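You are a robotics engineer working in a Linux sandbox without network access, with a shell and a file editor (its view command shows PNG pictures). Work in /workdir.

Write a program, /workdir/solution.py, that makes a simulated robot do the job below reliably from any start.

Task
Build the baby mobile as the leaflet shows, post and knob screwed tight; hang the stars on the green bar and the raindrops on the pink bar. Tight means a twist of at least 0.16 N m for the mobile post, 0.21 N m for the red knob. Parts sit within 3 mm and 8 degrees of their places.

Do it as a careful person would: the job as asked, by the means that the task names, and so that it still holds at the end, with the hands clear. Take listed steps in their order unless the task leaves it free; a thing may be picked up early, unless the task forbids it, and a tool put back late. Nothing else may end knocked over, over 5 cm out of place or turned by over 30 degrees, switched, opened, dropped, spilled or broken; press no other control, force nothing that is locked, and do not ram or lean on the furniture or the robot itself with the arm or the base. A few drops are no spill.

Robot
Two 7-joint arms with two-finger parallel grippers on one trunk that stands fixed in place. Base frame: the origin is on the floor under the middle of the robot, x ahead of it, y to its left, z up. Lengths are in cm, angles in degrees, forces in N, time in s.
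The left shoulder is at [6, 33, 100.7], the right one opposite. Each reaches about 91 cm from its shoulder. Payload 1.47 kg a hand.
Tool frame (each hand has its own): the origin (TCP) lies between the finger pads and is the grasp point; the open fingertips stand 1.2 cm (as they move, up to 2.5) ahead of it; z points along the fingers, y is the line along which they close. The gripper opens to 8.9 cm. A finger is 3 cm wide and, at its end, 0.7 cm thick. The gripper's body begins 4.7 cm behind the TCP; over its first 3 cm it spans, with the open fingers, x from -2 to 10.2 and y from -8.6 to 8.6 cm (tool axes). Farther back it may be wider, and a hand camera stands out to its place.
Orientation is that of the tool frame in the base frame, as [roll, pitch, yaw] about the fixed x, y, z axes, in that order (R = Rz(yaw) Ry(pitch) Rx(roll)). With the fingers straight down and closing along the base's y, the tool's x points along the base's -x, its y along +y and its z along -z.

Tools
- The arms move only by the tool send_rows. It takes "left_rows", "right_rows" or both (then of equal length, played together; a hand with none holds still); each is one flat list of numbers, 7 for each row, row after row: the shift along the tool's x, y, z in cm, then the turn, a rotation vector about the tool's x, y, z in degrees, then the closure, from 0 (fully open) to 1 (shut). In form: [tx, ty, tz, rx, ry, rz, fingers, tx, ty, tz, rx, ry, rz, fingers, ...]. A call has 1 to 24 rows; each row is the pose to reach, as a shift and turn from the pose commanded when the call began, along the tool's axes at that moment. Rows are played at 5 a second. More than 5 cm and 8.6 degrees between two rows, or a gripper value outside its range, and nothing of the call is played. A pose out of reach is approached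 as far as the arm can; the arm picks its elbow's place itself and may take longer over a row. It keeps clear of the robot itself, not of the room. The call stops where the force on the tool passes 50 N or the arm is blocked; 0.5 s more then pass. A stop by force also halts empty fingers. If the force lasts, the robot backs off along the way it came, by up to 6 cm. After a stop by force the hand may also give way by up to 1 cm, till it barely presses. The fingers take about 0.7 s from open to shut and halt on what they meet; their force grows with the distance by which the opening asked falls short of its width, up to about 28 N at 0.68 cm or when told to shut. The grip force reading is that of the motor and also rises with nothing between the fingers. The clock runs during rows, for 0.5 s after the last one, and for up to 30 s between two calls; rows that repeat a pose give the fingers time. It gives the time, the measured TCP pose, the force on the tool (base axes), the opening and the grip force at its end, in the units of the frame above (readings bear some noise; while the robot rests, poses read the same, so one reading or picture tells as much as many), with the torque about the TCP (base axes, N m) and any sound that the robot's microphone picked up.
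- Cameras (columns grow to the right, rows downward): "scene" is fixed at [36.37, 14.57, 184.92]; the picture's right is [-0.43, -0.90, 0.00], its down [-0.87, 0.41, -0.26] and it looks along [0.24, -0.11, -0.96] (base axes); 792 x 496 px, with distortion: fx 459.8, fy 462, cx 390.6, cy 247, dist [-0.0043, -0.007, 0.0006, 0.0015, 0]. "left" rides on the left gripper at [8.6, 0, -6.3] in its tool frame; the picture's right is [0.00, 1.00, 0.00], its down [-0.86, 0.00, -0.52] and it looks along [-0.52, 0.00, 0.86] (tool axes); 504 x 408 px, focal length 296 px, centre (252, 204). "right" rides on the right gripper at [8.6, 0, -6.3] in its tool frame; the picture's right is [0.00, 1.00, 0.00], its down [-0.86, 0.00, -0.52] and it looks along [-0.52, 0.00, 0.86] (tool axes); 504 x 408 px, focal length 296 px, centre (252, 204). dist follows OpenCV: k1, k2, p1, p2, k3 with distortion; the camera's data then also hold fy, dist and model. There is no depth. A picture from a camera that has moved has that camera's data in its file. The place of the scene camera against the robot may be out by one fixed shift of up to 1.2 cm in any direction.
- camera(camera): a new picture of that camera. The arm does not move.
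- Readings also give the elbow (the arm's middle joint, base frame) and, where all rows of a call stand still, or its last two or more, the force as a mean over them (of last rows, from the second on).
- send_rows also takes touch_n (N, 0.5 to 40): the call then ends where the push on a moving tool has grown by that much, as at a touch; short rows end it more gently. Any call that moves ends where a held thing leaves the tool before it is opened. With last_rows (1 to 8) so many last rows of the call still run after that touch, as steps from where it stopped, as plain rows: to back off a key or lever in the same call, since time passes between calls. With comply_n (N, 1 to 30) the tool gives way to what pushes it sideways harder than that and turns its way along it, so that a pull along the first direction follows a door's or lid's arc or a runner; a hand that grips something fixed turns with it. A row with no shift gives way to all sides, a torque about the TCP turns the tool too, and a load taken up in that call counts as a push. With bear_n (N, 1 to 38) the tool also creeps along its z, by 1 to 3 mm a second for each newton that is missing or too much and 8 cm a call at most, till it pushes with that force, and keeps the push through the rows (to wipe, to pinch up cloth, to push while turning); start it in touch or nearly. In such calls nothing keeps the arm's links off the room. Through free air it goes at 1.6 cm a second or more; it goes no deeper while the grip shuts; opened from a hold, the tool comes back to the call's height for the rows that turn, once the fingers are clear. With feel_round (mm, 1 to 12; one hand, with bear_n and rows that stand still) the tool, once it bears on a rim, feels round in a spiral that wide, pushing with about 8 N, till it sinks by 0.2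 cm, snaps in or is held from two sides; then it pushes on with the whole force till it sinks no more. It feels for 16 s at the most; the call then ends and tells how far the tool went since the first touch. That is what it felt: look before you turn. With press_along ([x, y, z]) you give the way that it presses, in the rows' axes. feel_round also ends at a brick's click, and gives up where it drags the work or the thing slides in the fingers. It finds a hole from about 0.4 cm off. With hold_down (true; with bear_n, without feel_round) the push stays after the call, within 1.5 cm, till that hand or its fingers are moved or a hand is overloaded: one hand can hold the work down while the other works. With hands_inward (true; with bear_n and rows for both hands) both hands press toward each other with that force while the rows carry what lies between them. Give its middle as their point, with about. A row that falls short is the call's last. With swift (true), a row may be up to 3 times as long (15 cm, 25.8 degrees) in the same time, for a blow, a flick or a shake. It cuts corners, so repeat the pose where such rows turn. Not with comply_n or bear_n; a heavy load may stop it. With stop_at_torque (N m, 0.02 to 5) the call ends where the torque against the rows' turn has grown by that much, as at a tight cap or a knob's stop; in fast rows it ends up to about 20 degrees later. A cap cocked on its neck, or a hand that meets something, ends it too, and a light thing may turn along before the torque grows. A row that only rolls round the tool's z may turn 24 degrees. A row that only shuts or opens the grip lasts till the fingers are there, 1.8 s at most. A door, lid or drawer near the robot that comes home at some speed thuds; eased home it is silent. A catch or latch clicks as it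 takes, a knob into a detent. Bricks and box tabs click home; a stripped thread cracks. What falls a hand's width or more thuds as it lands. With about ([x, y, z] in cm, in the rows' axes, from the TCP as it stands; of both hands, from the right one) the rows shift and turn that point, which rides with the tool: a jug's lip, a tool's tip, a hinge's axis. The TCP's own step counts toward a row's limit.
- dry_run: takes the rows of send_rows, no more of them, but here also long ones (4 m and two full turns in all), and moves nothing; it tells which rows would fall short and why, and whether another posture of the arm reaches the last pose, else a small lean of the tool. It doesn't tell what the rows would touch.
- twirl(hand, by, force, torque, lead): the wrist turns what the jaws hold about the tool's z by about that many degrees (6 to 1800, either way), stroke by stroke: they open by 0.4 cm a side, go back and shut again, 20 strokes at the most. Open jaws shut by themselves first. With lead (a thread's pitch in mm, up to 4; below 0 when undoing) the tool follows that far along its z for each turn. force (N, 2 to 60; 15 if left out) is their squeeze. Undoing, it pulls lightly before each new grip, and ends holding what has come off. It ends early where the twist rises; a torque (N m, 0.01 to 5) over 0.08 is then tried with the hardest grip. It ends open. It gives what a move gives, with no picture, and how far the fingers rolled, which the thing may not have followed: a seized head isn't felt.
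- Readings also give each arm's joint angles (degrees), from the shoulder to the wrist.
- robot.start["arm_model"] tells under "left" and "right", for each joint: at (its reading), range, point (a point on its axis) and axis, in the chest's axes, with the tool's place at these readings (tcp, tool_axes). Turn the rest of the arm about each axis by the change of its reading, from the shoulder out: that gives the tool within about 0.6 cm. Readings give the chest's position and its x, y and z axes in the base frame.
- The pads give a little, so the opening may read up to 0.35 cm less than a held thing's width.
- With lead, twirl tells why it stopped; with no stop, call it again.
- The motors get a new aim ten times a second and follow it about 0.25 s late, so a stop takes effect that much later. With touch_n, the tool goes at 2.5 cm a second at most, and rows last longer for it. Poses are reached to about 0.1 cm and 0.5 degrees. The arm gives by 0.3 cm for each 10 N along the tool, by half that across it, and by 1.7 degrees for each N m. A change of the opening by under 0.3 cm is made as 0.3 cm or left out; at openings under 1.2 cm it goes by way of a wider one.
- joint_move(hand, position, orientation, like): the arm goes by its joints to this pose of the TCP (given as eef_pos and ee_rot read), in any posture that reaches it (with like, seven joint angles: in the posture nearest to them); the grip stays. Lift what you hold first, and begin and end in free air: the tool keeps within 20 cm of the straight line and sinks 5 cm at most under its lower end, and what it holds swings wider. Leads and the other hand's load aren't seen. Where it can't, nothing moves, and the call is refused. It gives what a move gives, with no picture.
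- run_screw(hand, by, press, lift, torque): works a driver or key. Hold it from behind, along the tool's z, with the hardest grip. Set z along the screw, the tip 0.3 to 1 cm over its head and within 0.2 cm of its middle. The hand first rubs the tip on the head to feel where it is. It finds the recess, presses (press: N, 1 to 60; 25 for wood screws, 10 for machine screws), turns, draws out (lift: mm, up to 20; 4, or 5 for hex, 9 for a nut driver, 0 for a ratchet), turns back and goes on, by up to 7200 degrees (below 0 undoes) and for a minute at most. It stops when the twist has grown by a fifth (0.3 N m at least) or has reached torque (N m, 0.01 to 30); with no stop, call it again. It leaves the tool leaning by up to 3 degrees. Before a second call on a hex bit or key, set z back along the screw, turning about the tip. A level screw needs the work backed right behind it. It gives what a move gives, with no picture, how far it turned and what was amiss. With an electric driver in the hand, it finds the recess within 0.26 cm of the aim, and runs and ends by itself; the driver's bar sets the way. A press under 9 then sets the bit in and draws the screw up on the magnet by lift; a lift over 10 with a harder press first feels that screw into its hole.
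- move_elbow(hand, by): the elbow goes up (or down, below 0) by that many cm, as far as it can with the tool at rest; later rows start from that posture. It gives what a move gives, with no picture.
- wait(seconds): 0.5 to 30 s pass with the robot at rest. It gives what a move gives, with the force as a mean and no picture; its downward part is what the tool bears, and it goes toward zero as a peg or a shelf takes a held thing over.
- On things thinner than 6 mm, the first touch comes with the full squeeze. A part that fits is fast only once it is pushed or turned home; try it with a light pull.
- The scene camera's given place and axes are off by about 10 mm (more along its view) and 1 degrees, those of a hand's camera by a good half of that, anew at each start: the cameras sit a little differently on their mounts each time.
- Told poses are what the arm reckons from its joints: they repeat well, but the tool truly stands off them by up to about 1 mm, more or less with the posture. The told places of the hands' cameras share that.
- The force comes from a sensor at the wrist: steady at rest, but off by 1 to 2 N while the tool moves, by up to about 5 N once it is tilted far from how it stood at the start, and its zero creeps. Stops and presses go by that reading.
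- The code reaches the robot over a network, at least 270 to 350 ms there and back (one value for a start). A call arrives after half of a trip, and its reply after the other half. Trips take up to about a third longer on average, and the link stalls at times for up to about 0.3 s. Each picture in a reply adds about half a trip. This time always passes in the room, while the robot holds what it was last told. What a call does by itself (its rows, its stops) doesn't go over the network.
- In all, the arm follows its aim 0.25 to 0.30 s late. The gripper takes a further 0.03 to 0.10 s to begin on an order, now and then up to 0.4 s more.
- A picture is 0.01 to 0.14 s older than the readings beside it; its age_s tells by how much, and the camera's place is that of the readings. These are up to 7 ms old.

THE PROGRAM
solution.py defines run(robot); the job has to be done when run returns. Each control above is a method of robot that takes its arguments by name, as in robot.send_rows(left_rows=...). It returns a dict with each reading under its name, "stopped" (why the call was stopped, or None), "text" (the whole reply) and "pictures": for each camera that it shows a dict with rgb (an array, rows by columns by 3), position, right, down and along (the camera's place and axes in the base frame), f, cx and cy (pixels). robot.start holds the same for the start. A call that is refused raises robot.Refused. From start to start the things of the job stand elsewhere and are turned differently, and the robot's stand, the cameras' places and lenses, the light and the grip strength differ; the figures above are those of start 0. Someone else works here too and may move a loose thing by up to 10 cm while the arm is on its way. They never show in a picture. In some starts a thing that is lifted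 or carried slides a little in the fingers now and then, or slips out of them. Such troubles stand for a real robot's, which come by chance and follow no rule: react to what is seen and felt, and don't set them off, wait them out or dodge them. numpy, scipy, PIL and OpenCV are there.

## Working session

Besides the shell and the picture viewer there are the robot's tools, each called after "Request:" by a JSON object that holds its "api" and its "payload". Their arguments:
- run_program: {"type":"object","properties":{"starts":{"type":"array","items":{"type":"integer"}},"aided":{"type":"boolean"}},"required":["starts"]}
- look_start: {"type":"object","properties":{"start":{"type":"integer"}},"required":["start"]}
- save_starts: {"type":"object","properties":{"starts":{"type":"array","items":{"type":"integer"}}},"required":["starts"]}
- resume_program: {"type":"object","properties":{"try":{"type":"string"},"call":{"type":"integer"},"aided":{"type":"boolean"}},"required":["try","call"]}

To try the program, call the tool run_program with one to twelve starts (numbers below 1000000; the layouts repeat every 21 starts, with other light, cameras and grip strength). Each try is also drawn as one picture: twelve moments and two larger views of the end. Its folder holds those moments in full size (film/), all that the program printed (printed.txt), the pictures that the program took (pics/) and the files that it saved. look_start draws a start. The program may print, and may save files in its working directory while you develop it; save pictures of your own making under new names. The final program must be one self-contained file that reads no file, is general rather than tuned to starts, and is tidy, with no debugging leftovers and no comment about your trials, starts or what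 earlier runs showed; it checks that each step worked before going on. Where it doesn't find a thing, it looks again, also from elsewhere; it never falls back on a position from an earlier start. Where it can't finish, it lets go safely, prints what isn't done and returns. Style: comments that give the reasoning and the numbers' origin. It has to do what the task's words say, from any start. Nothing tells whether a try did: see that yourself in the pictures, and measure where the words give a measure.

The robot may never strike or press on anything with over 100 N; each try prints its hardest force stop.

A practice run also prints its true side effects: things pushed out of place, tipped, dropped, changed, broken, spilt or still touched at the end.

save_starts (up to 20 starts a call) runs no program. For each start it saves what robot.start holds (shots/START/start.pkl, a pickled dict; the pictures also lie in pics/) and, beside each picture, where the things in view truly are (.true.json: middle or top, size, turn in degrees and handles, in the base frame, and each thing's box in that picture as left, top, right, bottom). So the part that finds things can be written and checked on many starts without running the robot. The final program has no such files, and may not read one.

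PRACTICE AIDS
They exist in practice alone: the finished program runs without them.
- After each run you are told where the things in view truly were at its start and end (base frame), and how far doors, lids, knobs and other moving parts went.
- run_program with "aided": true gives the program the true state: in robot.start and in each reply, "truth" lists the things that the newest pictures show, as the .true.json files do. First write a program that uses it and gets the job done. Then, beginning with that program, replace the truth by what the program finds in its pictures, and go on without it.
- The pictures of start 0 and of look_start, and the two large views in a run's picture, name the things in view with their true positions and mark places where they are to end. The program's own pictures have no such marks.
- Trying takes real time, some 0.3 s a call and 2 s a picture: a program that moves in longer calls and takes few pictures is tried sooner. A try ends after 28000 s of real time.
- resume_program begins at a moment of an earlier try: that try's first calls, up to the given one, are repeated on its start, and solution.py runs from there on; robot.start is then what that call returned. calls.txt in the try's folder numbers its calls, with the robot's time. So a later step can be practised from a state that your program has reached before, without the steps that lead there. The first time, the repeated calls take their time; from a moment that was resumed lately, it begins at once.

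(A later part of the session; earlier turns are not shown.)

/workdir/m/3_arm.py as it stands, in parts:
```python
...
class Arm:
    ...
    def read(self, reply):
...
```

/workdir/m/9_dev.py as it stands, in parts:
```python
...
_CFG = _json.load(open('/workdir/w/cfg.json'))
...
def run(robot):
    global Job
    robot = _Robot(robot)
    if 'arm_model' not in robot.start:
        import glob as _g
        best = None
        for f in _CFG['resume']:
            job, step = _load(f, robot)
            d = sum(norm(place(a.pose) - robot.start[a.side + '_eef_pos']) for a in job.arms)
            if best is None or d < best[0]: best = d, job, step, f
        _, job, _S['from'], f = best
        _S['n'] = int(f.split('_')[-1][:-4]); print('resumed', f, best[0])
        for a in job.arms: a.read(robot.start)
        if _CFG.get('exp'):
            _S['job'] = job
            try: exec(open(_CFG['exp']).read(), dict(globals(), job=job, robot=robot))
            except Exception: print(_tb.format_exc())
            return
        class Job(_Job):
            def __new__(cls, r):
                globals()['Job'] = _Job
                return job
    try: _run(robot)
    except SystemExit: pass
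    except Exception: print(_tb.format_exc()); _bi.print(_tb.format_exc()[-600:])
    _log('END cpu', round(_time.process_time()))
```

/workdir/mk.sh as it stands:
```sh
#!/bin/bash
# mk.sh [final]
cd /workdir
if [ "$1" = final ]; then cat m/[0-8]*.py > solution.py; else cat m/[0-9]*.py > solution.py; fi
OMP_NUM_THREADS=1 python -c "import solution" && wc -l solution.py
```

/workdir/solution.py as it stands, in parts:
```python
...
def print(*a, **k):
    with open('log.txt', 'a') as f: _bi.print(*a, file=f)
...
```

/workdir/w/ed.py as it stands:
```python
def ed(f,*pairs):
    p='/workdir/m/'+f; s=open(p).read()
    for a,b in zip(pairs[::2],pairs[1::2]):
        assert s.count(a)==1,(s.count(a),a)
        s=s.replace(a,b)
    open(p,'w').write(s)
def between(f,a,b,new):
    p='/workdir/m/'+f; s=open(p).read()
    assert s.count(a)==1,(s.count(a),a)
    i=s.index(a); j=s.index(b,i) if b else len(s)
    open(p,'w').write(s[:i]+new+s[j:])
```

```bash
cd /workdir; cat m/6_job.py
```

```text
# ---------------------------------------------------------------- building the mobile

# Each part's height over its seat when its hole first meets the stud below it.
MEETS = {POST: 1.3, DRUM: 5.8, GREEN: 2.8, PINK: 2.0, KNOB: 1.2}
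PITCH = 0.125  # of both threads, as for M8
ATTEMPTS = 10


def top_hold(shape):
    """The TCP's height on the axis of a screw, and the screw's width there."""
    holds = on_axis(holds_of(shape)).dearer(0)
    return holds.poses[0, 2, 3], holds.widths[0]


class Job(Handling):
    """The leaflet's steps. Each can be begun again from whatever a failed attempt has left."""

    def __init__(self, robot):
        super().__init__(robot)
        self.hung = {}  # ornament: seat

    def builder(self):
        """The arm that stacks and screws: the one on the side where those parts lie."""
        parts = [b.middle for b in self.others(self.leaflet) if b.shape not in (STAR, RAINDROP)]
        return self.nearest_arm(np.mean(parts, 0))

    def add_to_mobile(self, part, seat, colour=None):
        self.mobile.shape = self.mobile.shape.plus(part.shape, seat, colour)
        self.bodies.remove(part)

    def remove_from_mobile(self, part):
        hung, self.hung = self.hung, {}
        self.mobile.shape = Shape('wood', [p for p in self.mobile.shape.pieces if p.colour != 'mask'])
        self.bodies += hung
        part.pose, part.sure = self.mobile.pose @ hung.pop(part), False
        for other, seat in hung.items():
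            self.book(other, seat)

    def place_foot(self):
        """Slides the foot by its stud to where the builder can work upright over the mobile."""
        foot, shoulder = self.mobile, self.builder.chain.shoulder
        for _ in range(8):
            if not foot.sure:
                self.find(foot)
            here = place(foot.pose)
            if level_distance(here, shoulder) < NEAR + 2:
                return
            sites = grid(100, 1) + TABLE * Z
            sites = sites[(level_distance(sites, shoulder) < NEAR) & (self.off_table(sites) < -5.5)]
            lanes, parts = np.linspace(here + 0 * sites, sites, 15)[..., :2], self.others(foot)
            gaps = np.array([cKDTree(carry(b.pose, b.shape.skin)[:, :2]).query(lanes)[0] for b in parts]) - 7.55
            # A part that lies close by the foot now is no hindrance if the foot leaves it behind.
            blocks = gaps.min(1) < np.minimum(0.8, gaps[:, 0] - 0.1)
            best = (level_distance(sites, here) / 5 + 4 * blocks.sum(0)
                    + (ramp(gaps[:, -1], 6, 0) * ~blocks).sum(0)).argmin()
            lane = shift(np.linspace(0 * here, sites[best] - here, 5)) @ foot.pose
            if blocks[:, best].any():
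                blocker = parts[blocks[:, best].argmax()]
                if not blocker.sure:
                    self.find(blocker)
                self.move_aside(blocker, Errand([self.builder], [], False), [foot.at(pose) for pose in lane])
            else:
                self.slide_foot(lane)
        raise Trouble('the foot stays out of reach')

    def slide_foot(self, lane):
        foot, room, options = self.mobile, Room(self.others(self.mobile)), []
        for arm in self.arms:
            holds = holds_of(FOOT)
            for pose in lane[::2]:
                holds = usable(arm, room, pose, 0 * Z, holds)
            options.append((arm, holds))
        if not cheapest(options):
            raise Trouble('no hand reaches the stud of the foot')
        arm, holds = cheapest(options)
        self.take(arm, foot, holds)
        way = (place(lane[-1]) - place(arm.pose @ foot.pose)) * (X + Y)
        if norm(way - place(lane[-1]) + place(lane[0])) < 1:  # else it was moved, and the lane is void
            arm.feel(shift(way) @ arm.pose, 0.5, 12)
        self.sight(foot, [self.release(arm)])

    def sight_mobile(self, views):
        """Measures the mobile; it is sought round its place if it is not there."""
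        mobile, hiding = self.mobile, self.hiding(self.mobile)
        result, = fit([mobile], [STANDING], views, hiding)
        if result.support < CLOSE:
            self.believe(mobile, self.sought(mobile, views[-1:], hiding, mobile.middle))
            raise Trouble('the mobile is not where it was')
        # A lean of the fit comes from the camera's error; the top, which is nearest, is what counts.
        top = mobile.shape.corners[:, 2].max() * Z
        mobile.pose = frame(Z, result.body.pose[:3, 0], carry(result.body.pose, top[None])[0] - top)

    def bring(self, arm, goal):
        """Takes the held part to its way in, and measures both it and the mobile from there.

        The part hides its own place, so the hand looks from a little to each side.
        """
        self.mobile.pose[2, 3] = TABLE
        entry = self.mobile.pose[:3, :3] @ goal.entry
        station = shift(entry) @ self.mobile.pose @ goal.seat @ inverse(arm.held.pose)
        side = unit(np.cross(entry, place(station @ arm.camera.told) - place(station @ arm.held.pose)))
        room, views = Room(self.others()), []
        for sign in (1, -1):
            peeks = shift(np.outer((3.5, 2, 0), sign * side)) @ station
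            free = (arm.strain(peeks) < 6) & (arm.clearance(room, peeks, arm.chain.solve(peeks)[0]) > 1)
            self.go(arm, peeks[free.argmax() if free.any() else -1])
            views.append(arm.look())
        if not self.check_grip(arm, views[-1]):
            raise Trouble(f'the {arm.held.name} sits oddly in the fingers')
        self.sight_mobile(views)

    def over_seat(self, part, seat, height, offset=(0, 0, 0)):
        """The tool pose that holds the part at that height over its seat, off by (x, y, twist)."""
        x, y, twist = offset
        return shift((x, y, height)) @ self.mobile.pose @ seat @ turn(twist * Z) @ inverse(part.pose)

    def height_over(self, part, seat):
        pose = part.holder.pose @ part.pose if part.holder else part.pose
        return pose[2, 3] - (self.mobile.pose @ seat)[2, 3]

    def lower(self, arm, part, seat):
        """Lowers the part over the post to its seat.

        The mobile tips at about 2 N sideways, so a part that catches is not rubbed about: it is
        lifted a little and tried again beside the spot that got it deepest so far.
        """
        level, best, misses = MEETS[part.shape], np.zeros(3), 0
        arm.line(self.over_seat(part, seat, level + 1), 1.5)
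        while misses < 25:
            # A sunflower's seeds cover a disc evenly, from the middle outward.
            spread = 0.09 if level > MEETS[part.shape] - 0.5 else 0.035
            offset = best + spread * misses ** 0.5 * toward(137.5 * misses)
            offset[2] += (part is self.pink) * 0.6 * (0, 1, -1)[misses % 3]
            arm.settle(self.over_seat(part, seat, level + 0.3, offset))
            if not arm.feel(self.over_seat(part, seat, level - 0.4, offset), 0.07, 2.5):
                if not arm.feel(self.over_seat(part, seat, -0.6, offset), 0.12, 2.5):
                    arm.line(self.over_seat(part, seat, MEETS[part.shape], offset), 1.5)
                    raise Trouble(f'the {part.name} met nothing')
            height = self.height_over(part, seat)
            if height < 0.3:
                return
            if height < level - 0.3:
                level, best, misses = height, offset, 0
            else:
                misses += 1
        raise Trouble(f'the {part.name} catches on the post')

    def misfit(self, part, seat, views, slack):
        """The part's pose in its seat's frame as the views show it, or None if it is not there.

        Mobile and part are fitted in the same views, so the camera's error drops out.
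        """
        mobile, others = self.mobile, self.others(self.mobile, part)
        whole = Body('mobile', mobile.shape.plus(part.shape, seat, 'mask'), mobile.pose)
        pose = fit([whole], [STANDING], views, others)[0].body.pose
        result, = fit([part.at(pose @ seat)], [slack], views, others + [mobile.at(pose)])
        return inverse(pose @ seat) @ result.body.pose if result.support > CLOSE else None

    def on_seat(self, part, seat, views):
        """The post centres a part, so only its height and its lean can be wrong."""
        error = self.misfit(part, seat, views, (0.03, 0.03, 1, 3, 3, 3))
        return error is not None and abs(error[2, 3]) < 0.3 and angle_between(error[:3, 2], Z) < 4

    def on_post(self, part, height):
        """Whether a loose part is round the mobile's axis, at most that high over its seat."""
        return (not part.holder and level_distance(place(part.pose), place(self.mobile.pose)) < 0.6
                and abs(self.height_over(part, PLACES[part.shape][0])) < height)

    def locate_both(self, part):
        for body in (self.mobile, part):
            if not body.sure and not body.holder:
                self.find(body)

    def stack(self, part):
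        """Puts the drum or a bar over the post."""
        self.locate_both(part)
        seat, entry = PLACES[part.shape][0], (MEETS[part.shape] + 1.5) * Z
        if self.on_post(part, 0.3) and (part is self.drum or part.pose[2, 2] > 0):
            views = self.inspect(part.middle)  # it has fallen into its place
        else:
            spins = turns(Z, (0, 180) if part is self.pink else range(0, 360, 30))
            goals = [Goal(seat @ spin, entry, (part is self.green) * self.crowding(spin)) for spin in spins]
            arm, goal = self.fetch(part, Errand([self.builder], goals, False))
            self.bring(arm, goal)
            self.lower(arm, part, goal.seat)
            views = [self.release(arm)]
        if part is self.green:  # from now on the green bar gives the mobile its heading
            self.mobile.pose = frame(Z, part.pose[:3, 0], place(self.mobile.pose))
        if not self.on_seat(part, seat, views):
            part.sure = False
            raise Trouble(f'the {part.name} is not on its seat')
        self.add_to_mobile(part, seat)

    def crowding(self, spin):
        """A price for pegs that would stand out over the parts that are stacked next."""
        pegs = carry(self.mobile.pose @ spin, 13.8 * np.array([X, Y, -X, -Y]))
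        return sum(3 * ramp(level_distance(pegs, body.middle).min(), 12, 4)
                   for body in (self.pink, self.knob) if body.pose is not None)

    # ------------------------------------------------------------ the two screws

    def screw(self, part, torque):
        self.locate_both(part)
        if not (self.on_post(part, MEETS[part.shape] - 0.35) and part.pose[2, 2] > 0.99):
            self.start_thread(part)
        self.tighten(part, torque)
        self.add_to_mobile(part, PLACES[part.shape][0])

    def start_thread(self, part):
        """Sets the post or the knob on its stud and turns it till the thread has taken it."""
        seat, meets = PLACES[part.shape][0], MEETS[part.shape]
        goals = [Goal(seat @ spin, (meets + 1.5) * Z, 0) for spin in SPINS[::3]]
        arm, goal = self.fetch(part, Errand([self.builder], goals, True))
        # The part is round, so the wrist may begin far back and have a long stroke before it.
        roll = -arm.outward * arm.chain.solve(self.over_seat(part, goal.seat, 0)[None])[0][0, 6]
        goal = goal._replace(seat=goal.seat @ turn((roll + 100) * Z))
        self.bring(arm, goal)
        arm.settle(self.over_seat(part, goal.seat, meets + 0.5))
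        arm.feel(self.over_seat(part, goal.seat, 0.2), 0.1)
        stroke = [swing(arm.pose, place(self.mobile.pose), -angle * Z) for angle in range(8, 161, 8)]
        arm.send(stroke, bear_n=5, press_along=(-arm.pose[2, :3]).tolist())
        if not -0.2 < self.height_over(part, seat) < meets - 0.35:
            raise Trouble(f'the thread did not take the {part.name}')
        arm.unload()
        arm.let_go(2.5)

    def hover(self, point, width):
        """Opens the builder's fingers over a point; views from opposite sides cancel each other's error."""
        arm = self.builder
        arm.fingers(width + SPARE)
        self.go(arm, arm.upright(point + 3.5 * Z, 40))
        views = [arm.look()]
        arm.roll_to(arm.pose @ turn(-180 * Z), -180)
        return views + [arm.look()]

    def tighten(self, part, torque):
        """Runs a screw down in long strokes, and then turns it slowly up to the torque."""
        arm, seat = self.builder, PLACES[part.shape][0]
        over, width = top_hold(part.shape)
        views = self.hover(place(part.pose) + over * Z, width)
        if not self.believe(part, fit([part], [UPRIGHT], views, self.hiding(part))[0]):
            part.sure = self.mobile.sure = False
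            raise Trouble(f'the {part.name} is not where it was')
        self.mobile.pose[:2, 3] = carry(part.pose, over * Z[None])[0, :2]
        height, push, rolled = max(self.height_over(part, seat), 0), 0, 0
        for _ in range(16):
            start = arm.upright(place(self.mobile.pose @ seat) + (over + height) * Z, -140)
            if rolled:
                arm.roll_to(start, -rolled)
            else:
                arm.approach(start)
            idle = arm.force[2]
            if not arm.grip(width):
                raise Trouble(f'the fingers did not get the {part.name}')
            if push:  # only friction holds the foot, and that takes a firm push
                angles = np.r_[np.zeros(4), np.arange(3, 61, 3)]
                stopped = arm.send(start @ turns(Z, angles), bear_n=push, stop_at_torque=torque)
            else:  # a running thread takes about 0.03 N m
                stopped = arm.send(start @ turns(Z, range(0, 281, 20)), bear_n=5, stop_at_torque=0.09)
            rolled = 140 - arm.outward * arm.joints[6]
            rolled += wrap(heading(start[:3, 0]) - heading(arm.pose[:3, 0]) - rolled)
            height = max(height - PITCH * rolled / 360, 0)
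            tight = push and stopped and abs(arm.torque[2]) > 0.7 * torque
            # The arm has given 0.03 cm for each newton, and would lurch if let go under that load.
            arm.send([arm.pose @ shift(-0.03 * (arm.force[2] - idle) * Z)])
            arm.fingers(width + SPARE)
            if tight:
                break
            push = (push + 5 if push else 18) if stopped or 0 < push < 28 else 0
        else:
            raise Trouble(f'the {part.name} does not get tight')
        arm.let_go(BACK)
        views = self.hover(place(self.mobile.pose @ seat) + over * Z, width)
        if part is self.knob:  # the bars may have turned along
            self.believe(self.mobile, self.turned(self.mobile.pose, views, self.others(self.mobile)))
        if not self.on_seat(part, seat, views):
            raise Trouble(f'the {part.name} is tight but not on its seat')

    # ------------------------------------------------------------ the ornaments

    def turn_mobile(self, angle):
        """Turns the whole mobile by its knob: clockwise, so that neither thread comes loose."""
        arm, (over, width) = self.builder, top_hold(KNOB)
        top = PLACES[KNOB][0] @ shift(over * Z)
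        self.sight_mobile(self.hover(place(self.mobile.pose @ top), width))
        start = arm.upright(place(self.mobile.pose @ top), -140)
        arm.approach(start)
        if not arm.grip(width):
            raise Trouble('the fingers did not get the knob')
        # It starts and stops gently, so that the ornaments do not swing.
        ease = (1 - np.cos(np.linspace(0, np.pi, 25)[1:])) / 2
        arm.send(start @ turns(Z, angle * ease))
        self.mobile.pose = arm.pose @ inverse(start) @ self.mobile.pose
        arm.let_go(BACK)
        self.sight_mobile([arm.look()])

    def pegs(self, shape):
        """The goals for an ornament: its ring goes over a free peg's end bead, centred on the peg."""
        return [Goal(shift(PLAY * Z) @ seat, 4.5 * seat[:3, 2], 0) for seat in PLACES[shape]
                if not any(np.allclose(seat, taken) for taken in self.hung.values())]

    def choose_ornament(self, loose):
        """The one to hang next, and the angle by which the mobile has to be turned for it."""
        errand, options = Errand(self.arms, self.pegs(loose[0].shape), False), []
        for angle in range(0, 271, 30):
            mobile = self.mobile.at(self.mobile.pose @ turn(-angle * Z))
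            for part in loose:
                plan = self.plan(part, errand, Room(self.others(part, self.mobile) + [mobile]), mobile)
                if plan:
                    options.append((plan[2].prices[0] + 2.5 * (angle > 0) + angle / 200, part, angle))
        return min(options, key=lambda option: option[0], default=(0, loose[0], self.facing(errand)))[1:]

    def facing(self, errand):
        """The turn that points a free peg at the arm on the ornaments' side."""
        helper, = (arm for arm in self.arms if arm is not self.builder)
        wanted = heading(helper.chain.shoulder - place(self.mobile.pose))
        angle = min((heading((self.mobile.pose @ goal.seat)[:3, 2]) - wanted + 45) % 360 for goal in errand.goals)
        return 0 if angle < 90 else min(angle - 45, 270)

    def hang(self, shape):
        """Hangs one more ornament of this kind on its bar."""
        loose = [body for body in self.bodies if body.shape is shape]
        loose = [body for body in loose if body.holder] or loose
        for part in loose:
            self.locate_both(part)
        for part, goal in itertools.product(loose, self.pegs(shape)):
            seat = shift(-PLAY * Z) @ goal.seat
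            if not part.holder and norm(place(part.pose) - place(self.mobile.pose @ seat)) < 0.5:
                if self.hangs(part, seat, self.inspect(part.middle)):  # it has fallen into its place
                    return self.book(part, seat)
        part, angle = self.choose_ornament(loose)
        if angle and not part.holder:
            self.turn_mobile(angle)
        arm, goal = self.fetch(part, Errand(self.arms, self.pegs(shape), False))
        self.bring(arm, goal)
        seat, home = shift(-PLAY * Z) @ goal.seat, self.over_seat(part, goal.seat, 0)
        outside = shift(self.mobile.pose[:3, :3] @ goal.entry) @ home
        arm.settle(outside)
        if arm.feel(home, 0.2, 2):
            arm.line(outside, 1)
            raise Trouble(f'the {part.name} met the end of its peg')
        self.sight_mobile([arm.look()])
        arm.settle(self.over_seat(part, seat, 0.1))
        if not self.hangs(part, seat, [self.release(arm)]):
            part.sure = False
            raise Trouble(f'the {part.name} does not hang in its place')
        self.book(part, seat)

    def hangs(self, part, seat, views):
        """Whether it hangs near the middle of the free peg; gravity sees to the rest."""
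        error = self.misfit(part, seat, views, (0.5, 0.5, 0.3, 8, 8, 8))
        return error is not None and norm(error[:2, 3]) < 0.5 and abs(error[2, 3]) < 0.3

    def book(self, part, seat):
        # It may swing, so it is no guide to the mobile's pose; it only hides and hinders.
        self.hung[part] = seat
        self.add_to_mobile(part, seat, 'mask')

    def review(self):
        """Checks with the hands clear that nothing has been knocked off its peg meanwhile."""
        for arm in self.arms:
            self.park(arm)
        view = self.scene()
        for part, seat in list(self.hung.items()):
            pose = self.mobile.pose @ seat
            if view.sample(tint(part.shape.colour, view.rgb), carry(pose, part.shape.skin)).mean() > 0.3:
                continue
            self.remove_from_mobile(part)
            if self.hangs(part, seat, self.inspect(place(pose))):
                self.book(part, seat)
        while len(self.hung) < 4:
            self.hang(next(body.shape for body in self.bodies if body.shape in (STAR, RAINDROP)))
        for arm in self.arms:
            self.park(arm)

    # ------------------------------------------------------------ when an attempt fails

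    def attempt(self, step, *arguments):
        """Tries a step till it works; False if it never does."""
        for _ in range(ATTEMPTS):
            try:
                step(*arguments)
                return True
            except (Trouble, self.robot.Refused) as trouble:
                print(f'Trying again, since {trouble}.')
            for arm in self.arms:
                with contextlib.suppress(Trouble, self.robot.Refused):
                    self.withdraw(arm)
        return False

    def withdraw(self, arm):
        """Gets a hand away from whatever it was at."""
        if arm.held is self.mobile:
            arm.unload()
        if arm.parked:
            return
        if not arm.held and arm.closure == 1:
            arm.fingers(arm.gap + SPARE)
        ways = [straight(arm.pose, shift(BACK * way) @ arm.pose, 1.0) for way in (Z, -arm.pose[:3, 2])]
        room = Room(self.others())
        best = max(ways if not arm.held else ways[:1],
                   key=lambda poses: arm.clearance(room, poses, np.tile(arm.joints, (len(poses), 1))).mean())
        arm.feel(best[-1], 0.5, 6)

    def give_up(self):
        """Puts down what is held and takes the hands away."""
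        for arm in self.arms:
            with contextlib.suppress(Trouble, self.robot.Refused):
                if arm.held:
                    self.move_aside(arm.held, Errand([arm], [], False))
                self.park(arm)


def run(robot):
    job = Job(robot)
    # The torques are half again and a third again what the task asks; the reading is off by 0.02.
    steps = [('finding the parts', job.survey), ('placing the foot', job.place_foot),
             ('screwing the post tight', job.screw, job.post, 0.24),
             ('stacking the drum', job.stack, job.drum),
             ('stacking the green bar', job.stack, job.green),
             ('stacking the pink bar', job.stack, job.pink),
             ('screwing the knob tight', job.screw, job.knob, 0.28),
             ('hanging the first star', job.hang, STAR), ('hanging the second star', job.hang, STAR),
             ('hanging the first raindrop', job.hang, RAINDROP),
             ('hanging the second raindrop', job.hang, RAINDROP), ('the last check', job.review)]
    for number, (name, *step) in enumerate(steps):
        if not job.attempt(*step):
            job.give_up()
            print('Not done:', ', '.join(name for name, *_ in steps[number:]) + '.')
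            return
        print(f'Done: {name}.')
```

```bash
cd /workdir; python - <<'E'
exec(open('w/ed.py').read())
ed('9_dev.py', "if 'arm_model' not in robot.start:", "if _CFG.get('resume') and robot.start.get('t', 0) > 1:")
E
./mk.sh; ls runs | tail -20; ls runs/017_start1 | head -50
```

```text
2111 solution.py
011_start41
012_start41
013_start41
014_start0
014_start10
014_start13
014_start3
014_start41
014_start6
015_start0
016_start1
016_start3
016_start9
017_start1
017_start13
017_start14
017_start3
017_start4
017_start9
018_start1
calls.txt
film
film.png
pics
printed.txt
solution.py
state_0.pkl
state_242.pkl
state_277.pkl
state_312.pkl
state_355.pkl
state_394.pkl
state_468.pkl
state_47.pkl
state_519.pkl
state_554.pkl
state_589.pkl
state_702.pkl
state_759.pkl
state_771.pkl
state_820.pkl
state_831.pkl
view_108.pkl
view_114.pkl
view_13.pkl
view_19.pkl
view_245.pkl
view_25.pkl
view_251.pkl
view_271.pkl
view_277.pkl
view_281.pkl
view_284.pkl
view_292.pkl
view_295.pkl
view_298.pkl
view_301.pkl
view_31.pkl
view_312.pkl
view_316.pkl
view_319.pkl
view_327.pkl
view_330.pkl
view_333.pkl
view_336.pkl
view_355.pkl
view_358.pkl
view_361.pkl
view_369.pkl
view_37.pkl
```

Request:
{"api": "resume_program", "payload": {"try": "017_start1", "call": 277, "aided": true}}

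```text
start 1: the program ran to its end; ended at 581 s after 54 calls; force stops 0; side effects: mob post is still touched; picture: runs/019_start1/film.png
truly, at the start (base frame, cm): mobile foot middle [59.3, 4.0, 75.9], turned 12.0 degrees; mobile drum middle [71.2, 40.8, 75.5], turned -175.0 degrees; green cross bar middle [52.3, 29.5, 74.8], turned 79.0 degrees; pink cross bar middle [59.9, 33.7, 74.8], turned 90.0 degrees; wooden star middle [56.5, -15.1, 74.8], turned -95.0 degrees; wooden star middle [70.6, -22.1, 74.8], turned -86.0 degrees; wooden raindrop middle [59.2, -27.3, 74.8], turned -70.0 degrees; wooden raindrop middle [69.0, -12.5, 74.8], turned -91.0 degrees; mobile post middle [78.3, 28.0, 75.6], turned 163.0 degrees; red knob middle [72.2, 17.9, 75.4], turned -134.0 degrees
truly, at the end (base frame, cm): mobile foot middle [59.7, 3.3, 75.9], turned -105.0 degrees; mobile drum middle [71.2, 40.8, 75.5], turned -175.0 degrees; green cross bar middle [52.3, 29.5, 74.8], turned 79.0 degrees; pink cross bar middle [59.9, 33.7, 74.8], turned 90.0 degrees; wooden star middle [56.5, -15.1, 74.8], turned -95.0 degrees; wooden star middle [70.6, -22.1, 74.8], turned -86.0 degrees; wooden raindrop middle [59.2, -27.3, 74.8], turned -70.0 degrees; wooden raindrop middle [69.0, -12.5, 74.8], turned -91.0 degrees; mobile post middle [59.7, 3.3, 87.8], turned -156.0 degrees; leaflet middle [95.3, -10.3, 87.3], turned -76.0 degrees
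```

```bash
cd /workdir; cat runs/019_start1/log.txt | cut -c1-250
```

```text
resumed /workdir/runs/017_start1/state_277.pkl 0.03650281539872979
idle [0.3 0.5 0.2] [-0.06  0.04  0.01]
[282 525s]   grip left True 2.47/2.5 [59.01  3.11 94.87] [179.9  -0.1 110.7] F [1.6 0.4 0.7]
[283 527s]   send {'bear_n': 12}  [59.06  3.03 94.69] [179.6   0.3 125.7] F [0.4 0.9 9.9] T [-0.08  0.13 -0.09] 
[284 529s]   send {'bear_n': 12}  [59.09  2.99 94.58] [179.7   0.5 134.4] F [0.7 0.1 9.6] T [-0.03  0.06 -0.25] 
[285 530s]   send {'bear_n': 5}  [59.08  2.98 94.58] [179.7   0.3 134.6] F [2.6 0.5 5.5] T [-0.11  0.03 -0.23] 
[286 531s]   send {'bear_n': 5, 'stop_at_torque': 0.09} stopped in row 2 (left hand): the torque grew by t [58.99  3.09 94.53] [179.7   0.4 131.2] F [0.2 1.3 0.4] T [ 0.    0.11 -0.15] 
t: 531.2
left_eef_pos: [58.99, 3.09, 94.53]
left_ee_rot: [179.7, 0.4, 131.2]
left_contact_force: [0.2, 1.3, 0.4]
left_torque: [0.0, 0.11, -0.15]
left_finger_gap: 2.47
left_finger_force: 27.7
left_joint angles: [39.2, 28.3, -12.7, 83.2, 6.3, 68.8, 156.9]
left_elbow: [21.01, 22.29, 124.08]
right_eef_pos: [33.02, -45.02, 103.68]
right_ee_rot: [-180.0, -0.2, -21.8]
right_contact_force: [0.1, -0.3, 0.3]
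right_torque: [0.03, 0.03, 0.01]
right_finger_gap: 8.88
right_finger_force: 0.1
right_joint angles: [-24.1, -36.6, 0.1, 137.7, 0.0, 78.6, -2.2]
right_elbow: [-6.09, -27.6, 127.4]
left joints allow a turn about the tool's z of: [350.0, -20.0]
chest position: [0.01, 0.0, 100.7]
chest axes: [[1.0, 0.0, 0.0], [0.0, 1.0, 0.0], [0.0, 0.0, 1.0]]
stopped in row 2 (left hand): the torque grew by the amount asked; the commanded pose is now the measured one
[-0.01  0.16 -0.12]
[288 534s]   send {'bear_n': 10}  [59.24  3.19 94.53] [179.6   0.7 127.8] F [-2.9  5.2 10.1] T [-0.06  0.2   0.03] 
       [('foot', -101.0), ('post', -152.0)]
[290 536s]   send {'bear_n': 10}  [59.27  3.16 94.52] [179.3   1.2 124.2] F [0.1 2.9 9.4] T [-0.17  0.13  0.28] 
       [('foot', -101.0), ('post', -152.0)]
[292 539s]   send {'bear_n': 10}  [59.34  3.16 94.5 ] [179.2   1.2 120.3] F [0.9 2.3 8.7] T [-0.15 -0.06  0.27] 
       [('foot', -102.0), ('post', -153.0)]
[294 541s]   send {'bear_n': 10}  [59.34  3.15 94.5 ] [179.2   1.1 116.4] F [ 0.6  2.1 10. ] T [-0.07  0.01  0.31] 
       [('foot', -102.0), ('post', -153.0)]
[296 543s]   send {'bear_n': 10}  [59.34  3.13 94.5 ] [179.1   1.1 112.3] F [ 0.9  2.  10.1] T [-0.04  0.02  0.28] 
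       [('foot', -102.0), ('post', -153.0)]
[298 545s]   send {'bear_n': 10}  [59.34  3.11 94.5 ] [179.    1.  108.3] F [-0.3  3.4 10.3] T [-0.17 -0.13  0.33] 
       [('foot', -102.0), ('post', -153.0)]
[300 547s]   send {'bear_n': 10}  [59.33  3.11 94.5 ] [179.    0.9 104.3] F [0.7 1.9 9.8] T [0.02 0.07 0.36] 
       [('foot', -102.0), ('post', -153.0)]
[302 549s]   send {'bear_n': 10}  [59.29  3.07 94.52] [178.8   1.1 100.1] F [ 0.9  1.5 10.5] T [-0.18  0.23  0.33] 
       [('foot', -102.0), ('post', -153.0)]
[304 552s]   send {'bear_n': 10}  [59.3   3.05 94.52] [178.8   0.8  96. ] F [-1.3  2.9 10.6] T [-0.29  0.11  0.3 ] 
       [('foot', -102.0), ('post', -153.0)]
[306 554s]   send {'bear_n': 15}  [59.29  3.03 94.51] [178.8   0.7  92.3] F [-1.9  2.  15.2] T [-0.17  0.21  0.36] 
       [('foot', -102.0), ('post', -153.0)]
[308 556s]   send {'bear_n': 15}  [59.28  3.02 94.51] [178.7   0.7  88.3] F [-2.7  3.2 16.1] T [-0.12  0.36  0.37] 
       [('foot', -102.0), ('post', -153.0)]
[310 558s]   send {'bear_n': 15}  [59.27  3.01 94.5 ] [178.7   0.7  84.2] F [-1.4  2.2 15.5] T [-0.25  0.29  0.45] 
       [('foot', -102.0), ('post', -153.0)]
[312 560s]   send {'bear_n': 20}  [59.26  2.97 94.5 ] [178.7   1.   80.3] F [-5.9  3.7 21.2] T [-0.23  0.34  0.49] 
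       [('foot', -102.0), ('post', -153.0)]
[314 562s]   send {'bear_n': 20}  [59.3   2.98 94.5 ] [178.7   0.8  76.1] F [-5.   3.4 19.6] T [-0.14  0.32  0.43] 
       [('foot', -103.0), ('post', -153.0)]
[316 565s]   send {'bear_n': 20}  [59.28  3.   94.5 ] [178.7   0.5  72.4] F [-4.   3.2 19.7] T [-0.11  0.28  0.48] 
       [('foot', -103.0), ('post', -153.0)]
[318 567s]   send {'bear_n': 25}  [59.27  2.99 94.49] [178.7   0.6  68.7] F [-7.6  4.3 25.2] T [-0.17  0.47  0.63] 
       [('foot', -103.0), ('post', -154.0)]
[320 569s]   send {'bear_n': 25}  [59.27  3.   94.49] [178.6   0.6  64.8] F [-7.3  4.2 24.9] T [-0.08  0.37  0.65] 
       [('foot', -103.0), ('post', -154.0)]
[322 571s]   send {'bear_n': 25}  [59.26  3.01 94.49] [178.6   0.5  60.8] F [-7.2  4.  23.3] T [-0.14  0.39  0.57] 
       [('foot', -103.0), ('post', -154.0)]
[324 573s]   send {'bear_n': 30}  [59.27  3.04 94.48] [178.6   0.1  56.5] F [-9.8  6.8 30.7] T [-0.04  0.56  0.49] 
       [('foot', -103.0), ('post', -154.0)]
[326 576s]   send {'bear_n': 30}  [59.38  3.08 94.47] [178.6  -0.3  52.7] F [-7.6  7.3 30.1] T [0.03 0.51 0.62] 
       [('foot', -104.0), ('post', -155.0)]
[328 578s]   send {'bear_n': 30}  [59.45  3.14 94.48] [178.6  -0.5  48.7] F [-5.7  5.9 29.6] T [0.04 0.51 0.65] 
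       [('foot', -105.0), ('post', -156.0)]
```

```bash
cd /workdir; grep -l twirl runs/*/solution.py; W=150 w/L 017_start1 500 720 | head -70; for r in runs/01[467]*; do python - $r <<'E'
import sys,re,glob
r=sys.argv[1]
t=open(r+'/calls.txt').read()
print(r, len(t.split('\n')))
E
done; head -20 runs/019_start1/calls.txt | cut -c1-200
```

```text
runs/009_start20/solution.py
runs/010_start20/solution.py
runs/011_start41/solution.py
[506] grip left True 3.07/3.2 [59.13 3.13 101.48] [-179.7 -0.1 110.5] F [0. 0.8 0.8]
[507] send {bear_n: 23, stop_at_torque: 0.28} d [59.14 2.96 100.49] [179.6 0.5 107.4] F [-0.1 0.8 1.7] T [-0.04 0.05 -0.02] 
[514] grip left True 3.12/3.2 [59.07 3.08 101.46] [179.8 -0.1 110.5] F [0.4 0.6 0.8]
[515] send {bear_n: 28, stop_at_torque: 0.28} [59.04 2.96 100.46] [179.6 0.5 51.1] F [-8.5 3.3 28.1] T [0.28 0.64 0.17] 
[518] TROUBLE the left arm did not arrive: out of reach < play < roll_to < tighten < screw
[519] === STEP 6 screw knob 0.28
[519] tighten knob 0.28
[528] knob 0.92 n 115 [59.11 3.09 99.78] [0.4 0.2 -74.6] err [0.01 -0.01 -0.03] ty 36.0 tt 0
[533] grip left True 3.07/3.2 [59.1 3.1 101.45] [179.6 -0.1 110.4] F [0. 0.6 0.9]
[534] send {bear_n: 5, stop_at_torque: 0.09} d [59.12 3.11 101.45] [179.8 0. 110.4] F [-0.2 0.6 0.9] T [-0.07 -0.04 -0.02] 
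[541] grip left True 3.07/3.2 [59.14 3.08 101.47] [-179.8 0.1 110.9] F [0.1 1. 3.1]
[542] send {bear_n: 18, stop_at_torque: 0.28} [59.11 3.06 101.04] [179.4 -0.2 50.7] F [-3. 2. 18.] T [-0.02 0.06 0.04] 
[549] grip left True 3.07/3.2 [59.1 3.06 101.37] [179.7 -0. 110.7] F [0.1 0.8 0.8]
[550] send {bear_n: 23, stop_at_torque: 0.28} [59.05 3.01 100.45] [179.6 0.3 51.1] F [-6. 2.7 22.4] T [0.03 0.43 0.12] 
[553] TROUBLE the left arm did not arrive: out of reach < play < roll_to < tighten < screw
[554] === STEP 6 screw knob 0.28
[554] tighten knob 0.28
[563] knob 0.89 n 111 [59.11 3.1 99.71] [0.4 0.2 -74.6] err [0.01 -0. 0.] ty -84.0 tt 0
[568] grip left True 3.07/3.2 [59.14 3.01 101.41] [-179.6 0. 110.5] F [0.8 0.8 1.]
[569] send {bear_n: 5, stop_at_torque: 0.09} d [59.12 3.02 101.4] [-180. 0.1 110.] F [1.6 0.5 0.8] T [-0.12 -0.03 0.] 
[576] grip left True 3.07/3.2 [59.09 3.12 101.44] [-179.9 -0.4 110.5] F [1.3 1.2 1.]
[577] send {bear_n: 18, stop_at_torque: 0.28} [59.1 3.05 100.95] [179.2 -0.1 50.8] F [-4.7 3.8 17.] T [0.08 0.13 0.04] 
[584] grip left True 3.07/3.2 [59.1 3.09 101.4] [-179.8 0.1 110.5] F [0.9 0.8 0.9]
[585] send {bear_n: 23, stop_at_torque: 0.28} [59.08 3. 100.43] [179.7 0.2 50.8] F [-5.9 3. 22.3] T [0. 0.38 0.18] 
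[588] TROUBLE the left arm did not arrive: out of reach < play < roll_to < tighten < screw
[589] === STEP 6 screw knob 0.28
[589] tighten knob 0.28
[598] knob 0.93 n 116 [59.12 3.09 99.67] [0.4 0.2 -74.6] err [0.02 -0.01 -0.04] ty 156.0 tt 0
[603] grip left True 3.07/3.2 [59.15 2.99 101.36] [179.9 -0.2 110.7] F [-0.4 0.6 0.6]
[604] send {bear_n: 5, stop_at_torque: 0.09} d [59.18 3.17 101.25] [-179.8 0.2 -146.3] F [0.7 0.7 0.7] T [-0.09 0.02 0.01] 
[611] grip left True 3.19/3.2 [59.16 3.1 101.32] [179.9 0.1 110.9] F [-0.1 0.8 0.5]
[612] send {bear_n: 18, stop_at_torque: 0.28} [59.06 3. 100.43] [179.6 0.2 50.8] F [-5.7 3.8 18.8] T [-0.07 0.34 0.15] 
[619] grip left True 3.19/3.2 [59.11 3.1 101.24] [179.8 -0.3 110.9] F [0.2 0.8 0.9]
[620] send {bear_n: 23, stop_at_torque: 0.28} [59.08 3. 100.45] [179.7 0.5 51.] F [-8.6 4.7 23.9] T [0.04 0.41 0.16] 
[627] grip left True 3.07/3.2 [59.12 3.09 101.19] [-179.7 0.3 110.9] F [1.6 0.9 0.9]
[628] send {bear_n: 28, stop_at_torque: 0.28} d [59.16 2.99 100.46] [179.6 0.5 101.2] F [-0.3 1.3 1.8] T [-0.03 0.08 -0.03] 
[635] grip left True 3.17/3.2 [59.12 3.15 101.17] [179.9 0. 110.6] F [-0.4 0.8 0.7]
[636] send {bear_n: 33, stop_at_torque: 0.28} [59.12 3.02 100.44] [179.7 0.3 51.] F [-9. 5.7 32.7] T [0.16 0.69 0.23] 
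[643] grip left True 3.07/3.2 [59.15 3.06 101.27] [-179.9 0. 110.9] F [1.8 1. 0.5]
[644] send {bear_n: 5, stop_at_torque: 0.09} [59.19 3.09 101.16] [-180. 0.2 -169.4] F [0.6 2.1 4.2] T [-0.13 -0.11 0.04] 
[651] grip left True 3.19/3.2 [59.13 3.09 101.14] [-179.8 -0. 110.7] F [0.8 1.1 0.8]
[652] send {bear_n: 5, stop_at_torque: 0.09} d [59.12 3.1 101.13] [179.7 0.1 110.7] F [0.9 0.9 0.9] T [-0.12 -0.07 0.01] 
[659] grip left True 3.17/3.2 [59.11 3.16 101.2] [-179.8 0.2 110.7] F [1.3 1.1 0.5]
[660] send {bear_n: 18, stop_at_torque: 0.28} [59.08 2.99 100.54] [179.7 -0.4 50.6] F [-5.6 4.2 17.4] T [0.03 0.04 0.05] 
[667] grip left True 3.07/3.2 [59.13 3.18 101.24] [-179.7 0.3 110.3] F [0.1 0.8 0.3]
[668] send {bear_n: 23, stop_at_torque: 0.28} [59.09 3.04 100.45] [179.8 0. 51.2] F [-6.7 4.1 23.9] T [0.04 0.44 0.18] 
[675] grip left True 3.07/3.2 [59.13 3.11 101.15] [-180. 0. 110.8] F [0.8 0.9 0.6]
[676] send {bear_n: 28, stop_at_torque: 0.28} d [59.13 3.02 100.46] [179.8 0.3 68.5] F [-1.6 0.7 2.4] T [-0.03 0.04 -0.09] 
[683] grip left True 3.19/3.2 [59.17 3.03 101.2] [180. -0.2 110.5] F [0.4 0.6 0.8]
[684] send {bear_n: 33, stop_at_torque: 0.28} d [59.21 2.98 100.48] [180. 0.6 102.8] F [-1.8 -0.1 1.6] T [-0.04 0.15 -0.03] 
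[691] grip left True 3.19/3.2 [59.19 3.02 101.2] [-179.9 -0.1 111.] F [0.7 0.9 0.8]
[692] send {bear_n: 38, stop_at_torque: 0.28} d [59.17 2.99 100.47] [179.8 0.5 109.6] F [0.3 1.1 1.5] T [-0.03 0.13 -0.04] 
[699] grip left True 3.19/3.2 [59.09 3.14 101.15] [179.9 0.1 110.7] F [2.2 0.9 0.6]
[700] REFUSED send_rows 43 is not a number from 1 to 38
[702] === STEP 6 screw knob 0.28
[702] tighten knob 0.28
[712] knob 0.91 n 113 [59.17 3.12 99.37] [0.3 0.2 -74.5] err [-0.03 0.02 -0.04] ty -9.0 tt 0
[717] grip left True 3.19/3.2 [59.2 3.04 101.16] [-179.7 0.1 110.8] F [0.8 0.7 0.4]
[718] send {bear_n: 5, stop_at_torque: 0.09} d [59.12 3.13 100.72] [180. -0.3 5.5] F [-0.7 0.2 0.3] T [-0.13 -0.04 -0.01] 
runs/014_start0 41
runs/014_start10 39
runs/014_start13 41
runs/014_start3 41
runs/014_start41 41
runs/014_start6 41
runs/016_start1 269
runs/016_start3 428
runs/016_start9 289
runs/017_start1 885
runs/017_start13 321
runs/017_start14 634
runs/017_start3 1119
runs/017_start4 582
runs/017_start9 400
1 3.8 s joint_move
2 7.6 s joint_move
3 7.9 s camera
4 17.0 s send_rows
5 18.2 s move_elbow
6 19.6 s wait
7 19.9 s camera
8 22.3 s send_rows
9 23.3 s send_rows
10 24.4 s send_rows
11 25.5 s send_rows
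12 26.8 s wait
13 27.1 s camera
14 29.4 s send_rows
15 30.5 s send_rows
16 31.6 s send_rows
17 32.7 s send_rows
18 34.0 s wait
19 34.4 s camera
20 36.7 s send_rows
```

```bash
cd /workdir; for r in 009_start20 010_start20 011_start41; do echo == $r; grep -n -i -B1 -A3 "twirl" runs/$r/solution.py | head -30; grep -i -n "twirl\|rolled" runs/$r/printed.txt | head -20 | cut -c1-260; done; W=150 w/L 017_start1 716 900 | tail -50
```

```text
== 009_start20
129-    for k in range(4):
130:        L.call('twirl',hand='left',by=360,force=25,torque=0.25,lead=2); truth(robot,'foot','post')
131-    snap(robot,'left','c1')
11:twirl [58.07, 0.99, 94.26] [179.6, -0.1, 175.2] F [-0.6, 0.2, -0.1] T [-0.02, -0.08, 0.0] gap 1.68 0.1 q7 -144.0 t: 132.3 | fingers rolled: 360.0 | strokes: 3
14:twirl [57.87, 1.1, 94.17] [179.4, -0.1, 174.8] F [-0.3, 0.0, -0.3] T [0.0, -0.03, -0.01] gap 1.56 0.1 q7 -143.2 t: 160.6 | fingers rolled: 360.0 | strokes: 3
17:twirl [57.95, 1.18, 94.05] [179.5, -0.1, 174.5] F [-0.2, 0.3, 0.1] T [-0.04, -0.02, 0.0] gap 1.56 0.0 q7 -143.1 t: 188.3 | fingers rolled: 360.0 | strokes: 3
20:twirl [57.96, 1.15, 93.92] [179.5, 0.2, 174.3] F [0.1, 0.5, 0.4] T [-0.07, 0.02, -0.01] gap 1.56 0.1 q7 -142.8 t: 216.0 | fingers rolled: 360.0 | strokes: 3
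== 010_start20
158-    for k in range(4):
159:        L.call('twirl',hand='left',by=360,force=25,torque=0.25,lead=2); truth(robot,'foot','post')
160-    snap(robot,'left','c1')
29:twirl [58.2, 1.1, 90.8] [179.9, 0.2, -139.8] F [-0.4, 0.0, -0.1] T [0.0, -0.05, 0.0] gap 0.0 22.9 q7 -97.7 t: 92.7 | fingers rolled: 0.0 | strokes: 0 | stopped: the jaws are shut, and hold nothing
32:twirl [58.2, 1.1, 90.8] [179.9, 0.2, -139.8] F [-0.5, 0.0, 0.1] T [0.0, -0.06, 0.0] gap 0.0 22.5 q7 -97.7 t: 95.6 | fingers rolled: 0.0 | strokes: 0 | stopped: the jaws are shut, and hold nothing
35:twirl [58.2, 1.1, 90.8] [179.9, 0.2, -139.8] F [-0.5, 0.0, -0.2] T [0.0, -0.06, 0.0] gap 0.0 22.6 q7 -97.7 t: 98.5 | fingers rolled: 0.0 | strokes: 0 | stopped: the jaws are shut, and hold nothing
38:twirl [58.2, 1.1, 90.8] [179.9, 0.2, -139.8] F [-0.5, -0.1, -0.1] T [0.01, -0.07, -0.01] gap 0.0 22.7 q7 -97.7 t: 101.4 | fingers rolled: 0.0 | strokes: 0 | stopped: the jaws are shut, and hold nothing
== 011_start41
158-    for k in range(4):
159:        L.call('twirl',hand='left',by=360,force=25,torque=0.25,lead=2); truth(robot,'foot','post')
160-    snap(robot,'left','c1')
29:twirl [58.35, 1.13, 96.66] [179.9, 0.4, -140.5] F [-0.1, -0.5, -0.5] T [0.09, -0.03, -0.01] gap 1.56 0.1 q7 -101.9 t: 113.1 | fingers rolled: 360.0 | strokes: 3
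32:twirl [58.34, 1.05, 96.52] [-179.8, 0.5, -140.5] F [-0.1, -0.4, -0.5] T [0.07, -0.03, 0.0] gap 1.56 0.1 q7 -101.3 t: 141.2 | fingers rolled: 360.0 | strokes: 3
35:twirl [58.29, 1.04, 96.38] [179.9, 0.7, -140.5] F [-0.5, -0.6, -0.1] T [0.11, -0.1, 0.0] gap 1.56 0.1 q7 -100.7 t: 169.0 | fingers rolled: 360.0 | strokes: 3
38:twirl [58.29, 0.74, 96.39] [-180.0, 1.1, -140.4] F [-0.1, -1.0, -0.2] T [0.16, -0.03, 0.01] gap 1.56 0.0 q7 -100.0 t: 196.2 | fingers rolled: 360.0 | strokes: 3
[717] grip left True 3.19/3.2 [59.2 3.04 101.16] [-179.7 0.1 110.8] F [0.8 0.7 0.4]
[718] send {bear_n: 5, stop_at_torque: 0.09} d [59.12 3.13 100.72] [180. -0.3 5.5] F [-0.7 0.2 0.3] T [-0.13 -0.04 -0.01] 
[725] grip left True 3.19/3.2 [59.15 3.17 101.2] [179.9 -0.3 110.8] F [0.2 0.7 0.7]
[726] send {bear_n: 18, stop_at_torque: 0.28} d [59.21 2.87 100.46] [179.9 0.4 97.4] F [0.1 0.4 1.5] T [0.02 0.06 -0.09] 
[733] grip left True 3.19/3.2 [59.2 3.12 101.27] [-180. 0. 110.8] F [0.2 1. 0.7]
[734] send {bear_n: 23, stop_at_torque: 0.28} d [59.22 2.86 100.47] [179.9 0.6 102.4] F [0.6 0. 1.4] T [-0.01 0.03 -0.15] 
[741] grip left True 3.17/3.2 [59.15 3.06 101.19] [179.7 -0.5 110.2] F [2.4 1. 0.9]
[742] send {bear_n: 28, stop_at_torque: 0.28} [59.26 3.47 100.48] [179.7 -0.2 51.2] F [-6.2 10.3 29.8] T [0.33 0.58 0.12] 
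[749] grip left True 3.19/3.2 [59.17 3.1 101.34] [179.9 0.1 110.6] F [2.9 1.8 2.2]
[750] send {bear_n: 5, stop_at_torque: 0.09} l [59.15 3.2 100.71] [180. 0.2 -135.6] F [-1.3 2.5 -0.5] T [-0.03 0.01 -0.02] 
[757] grip left False 0.00/3.2 [59.17 3.06 101.1] [-179.7 0. 111.] F [0.1 0.6 0.9]
[757] TROUBLE the fingers did not get the knob < tighten < screw
[759] === STEP 6 screw knob 0.28
[759] tighten knob 0.28
[770] knob False sup 0.05 n 6 [59.08 3.56 99.35] [0.3 0.2 -74.5] err [0.68 3.76 -0.06] ty 75.0 tt 0
[770] TROUBLE the knob is not where it was < tighten < screw
[771] === STEP 6 screw knob 0.28
[771] find foot
[783] foot 0.93 n 736 [58.33 -0.08 73.95] [-0.2 0.1 -19.5] err [-0.16 0.12 -0.1] ty 41.0 tt 0
[783] find knob
[795] knob 0.89 n 45 [58.54 -0.21 99.59] [0.6 2. -19.4] err [0.04 -0.01 0.19] ty 75.0 tt 0
[795] tighten knob 0.28
[805] knob 0.91 n 114 [58.46 -0.2 99.35] [0.6 2. -19.4] err [-0.04 -0. -0.05] ty 75.0 tt 0
[810] grip left True 3.19/3.2 [58.45 -0.16 101.] [179.8 0.3 107.4] F [-0.4 0.7 0.9]
[811] send {bear_n: 5, stop_at_torque: 0.09} l [58.85 0.16 100.48] [-180. 0.5 -124.4] F [-0.1 3.8 2.1] T [-0.04 0.08 -0.03] 
[818] grip left False 0.00/3.2 [58.34 -0.33 101.48] [-179.8 0.5 107.8] F [-2.1 -0.9 12.1]
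[818] TROUBLE the fingers did not get the knob < tighten < screw
[820] === STEP 6 screw knob 0.28
[820] tighten knob 0.28
[830] knob False sup 0.03 n 4 [58.23 0.26 99.33] [0.6 2. -19.4] err [-2.67 6.76 -0.08] ty 65.0 tt 0
[830] TROUBLE the knob is not where it was < tighten < screw
[831] === STEP 6 screw knob 0.28
[831] find foot
[841] foot False sup 0.42 n 379 [60.38 -9.64 73.95] [-0.2 -0. -53.4] err [-0.01 0.07 -0.1] ty 7.0 tt 0
[848] foot 0.86 n 736 [54. -9.1 73.94] [0.2 0.1 51.3] err [-0.09 0. -0.11] ty -68.0 tt 0
[848] find knob
[858] knob 0.87 n 52 [54.04 -9.02 99.05] [2.3 3.1 49.7] err [-0.06 0.08 -0.36] ty -42.0 tt 0
[858] tighten knob 0.28
[870] knob 0.93 n 116 [54.12 -9.11 99.35] [2.3 3.1 49.7] err [0.02 -0.01 -0.05] ty -42.0 tt 0
[875] grip left True 3.17/3.2 [54.21 -9.13 101.12] [-179.8 0. 98.5] F [-2.4 1.4 1.3]
[876] send {bear_n: 5, stop_at_torque: 0.09} l [54.5 -8.89 100.57] [-179.5 -0.2 -77.8] F [0.3 0.9 0.7] T [-0.12 0.02 0.01] 
[881] TROUBLE the left arm did not arrive: out of reach < play < line < settle < roll_to < tighten < screw
[882] give_up 
Not done: screwing the knob tight, hanging the first star, hanging the second star, hanging the first raindrop, hanging the second raindrop, the last 
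[885] END cpu 88
```

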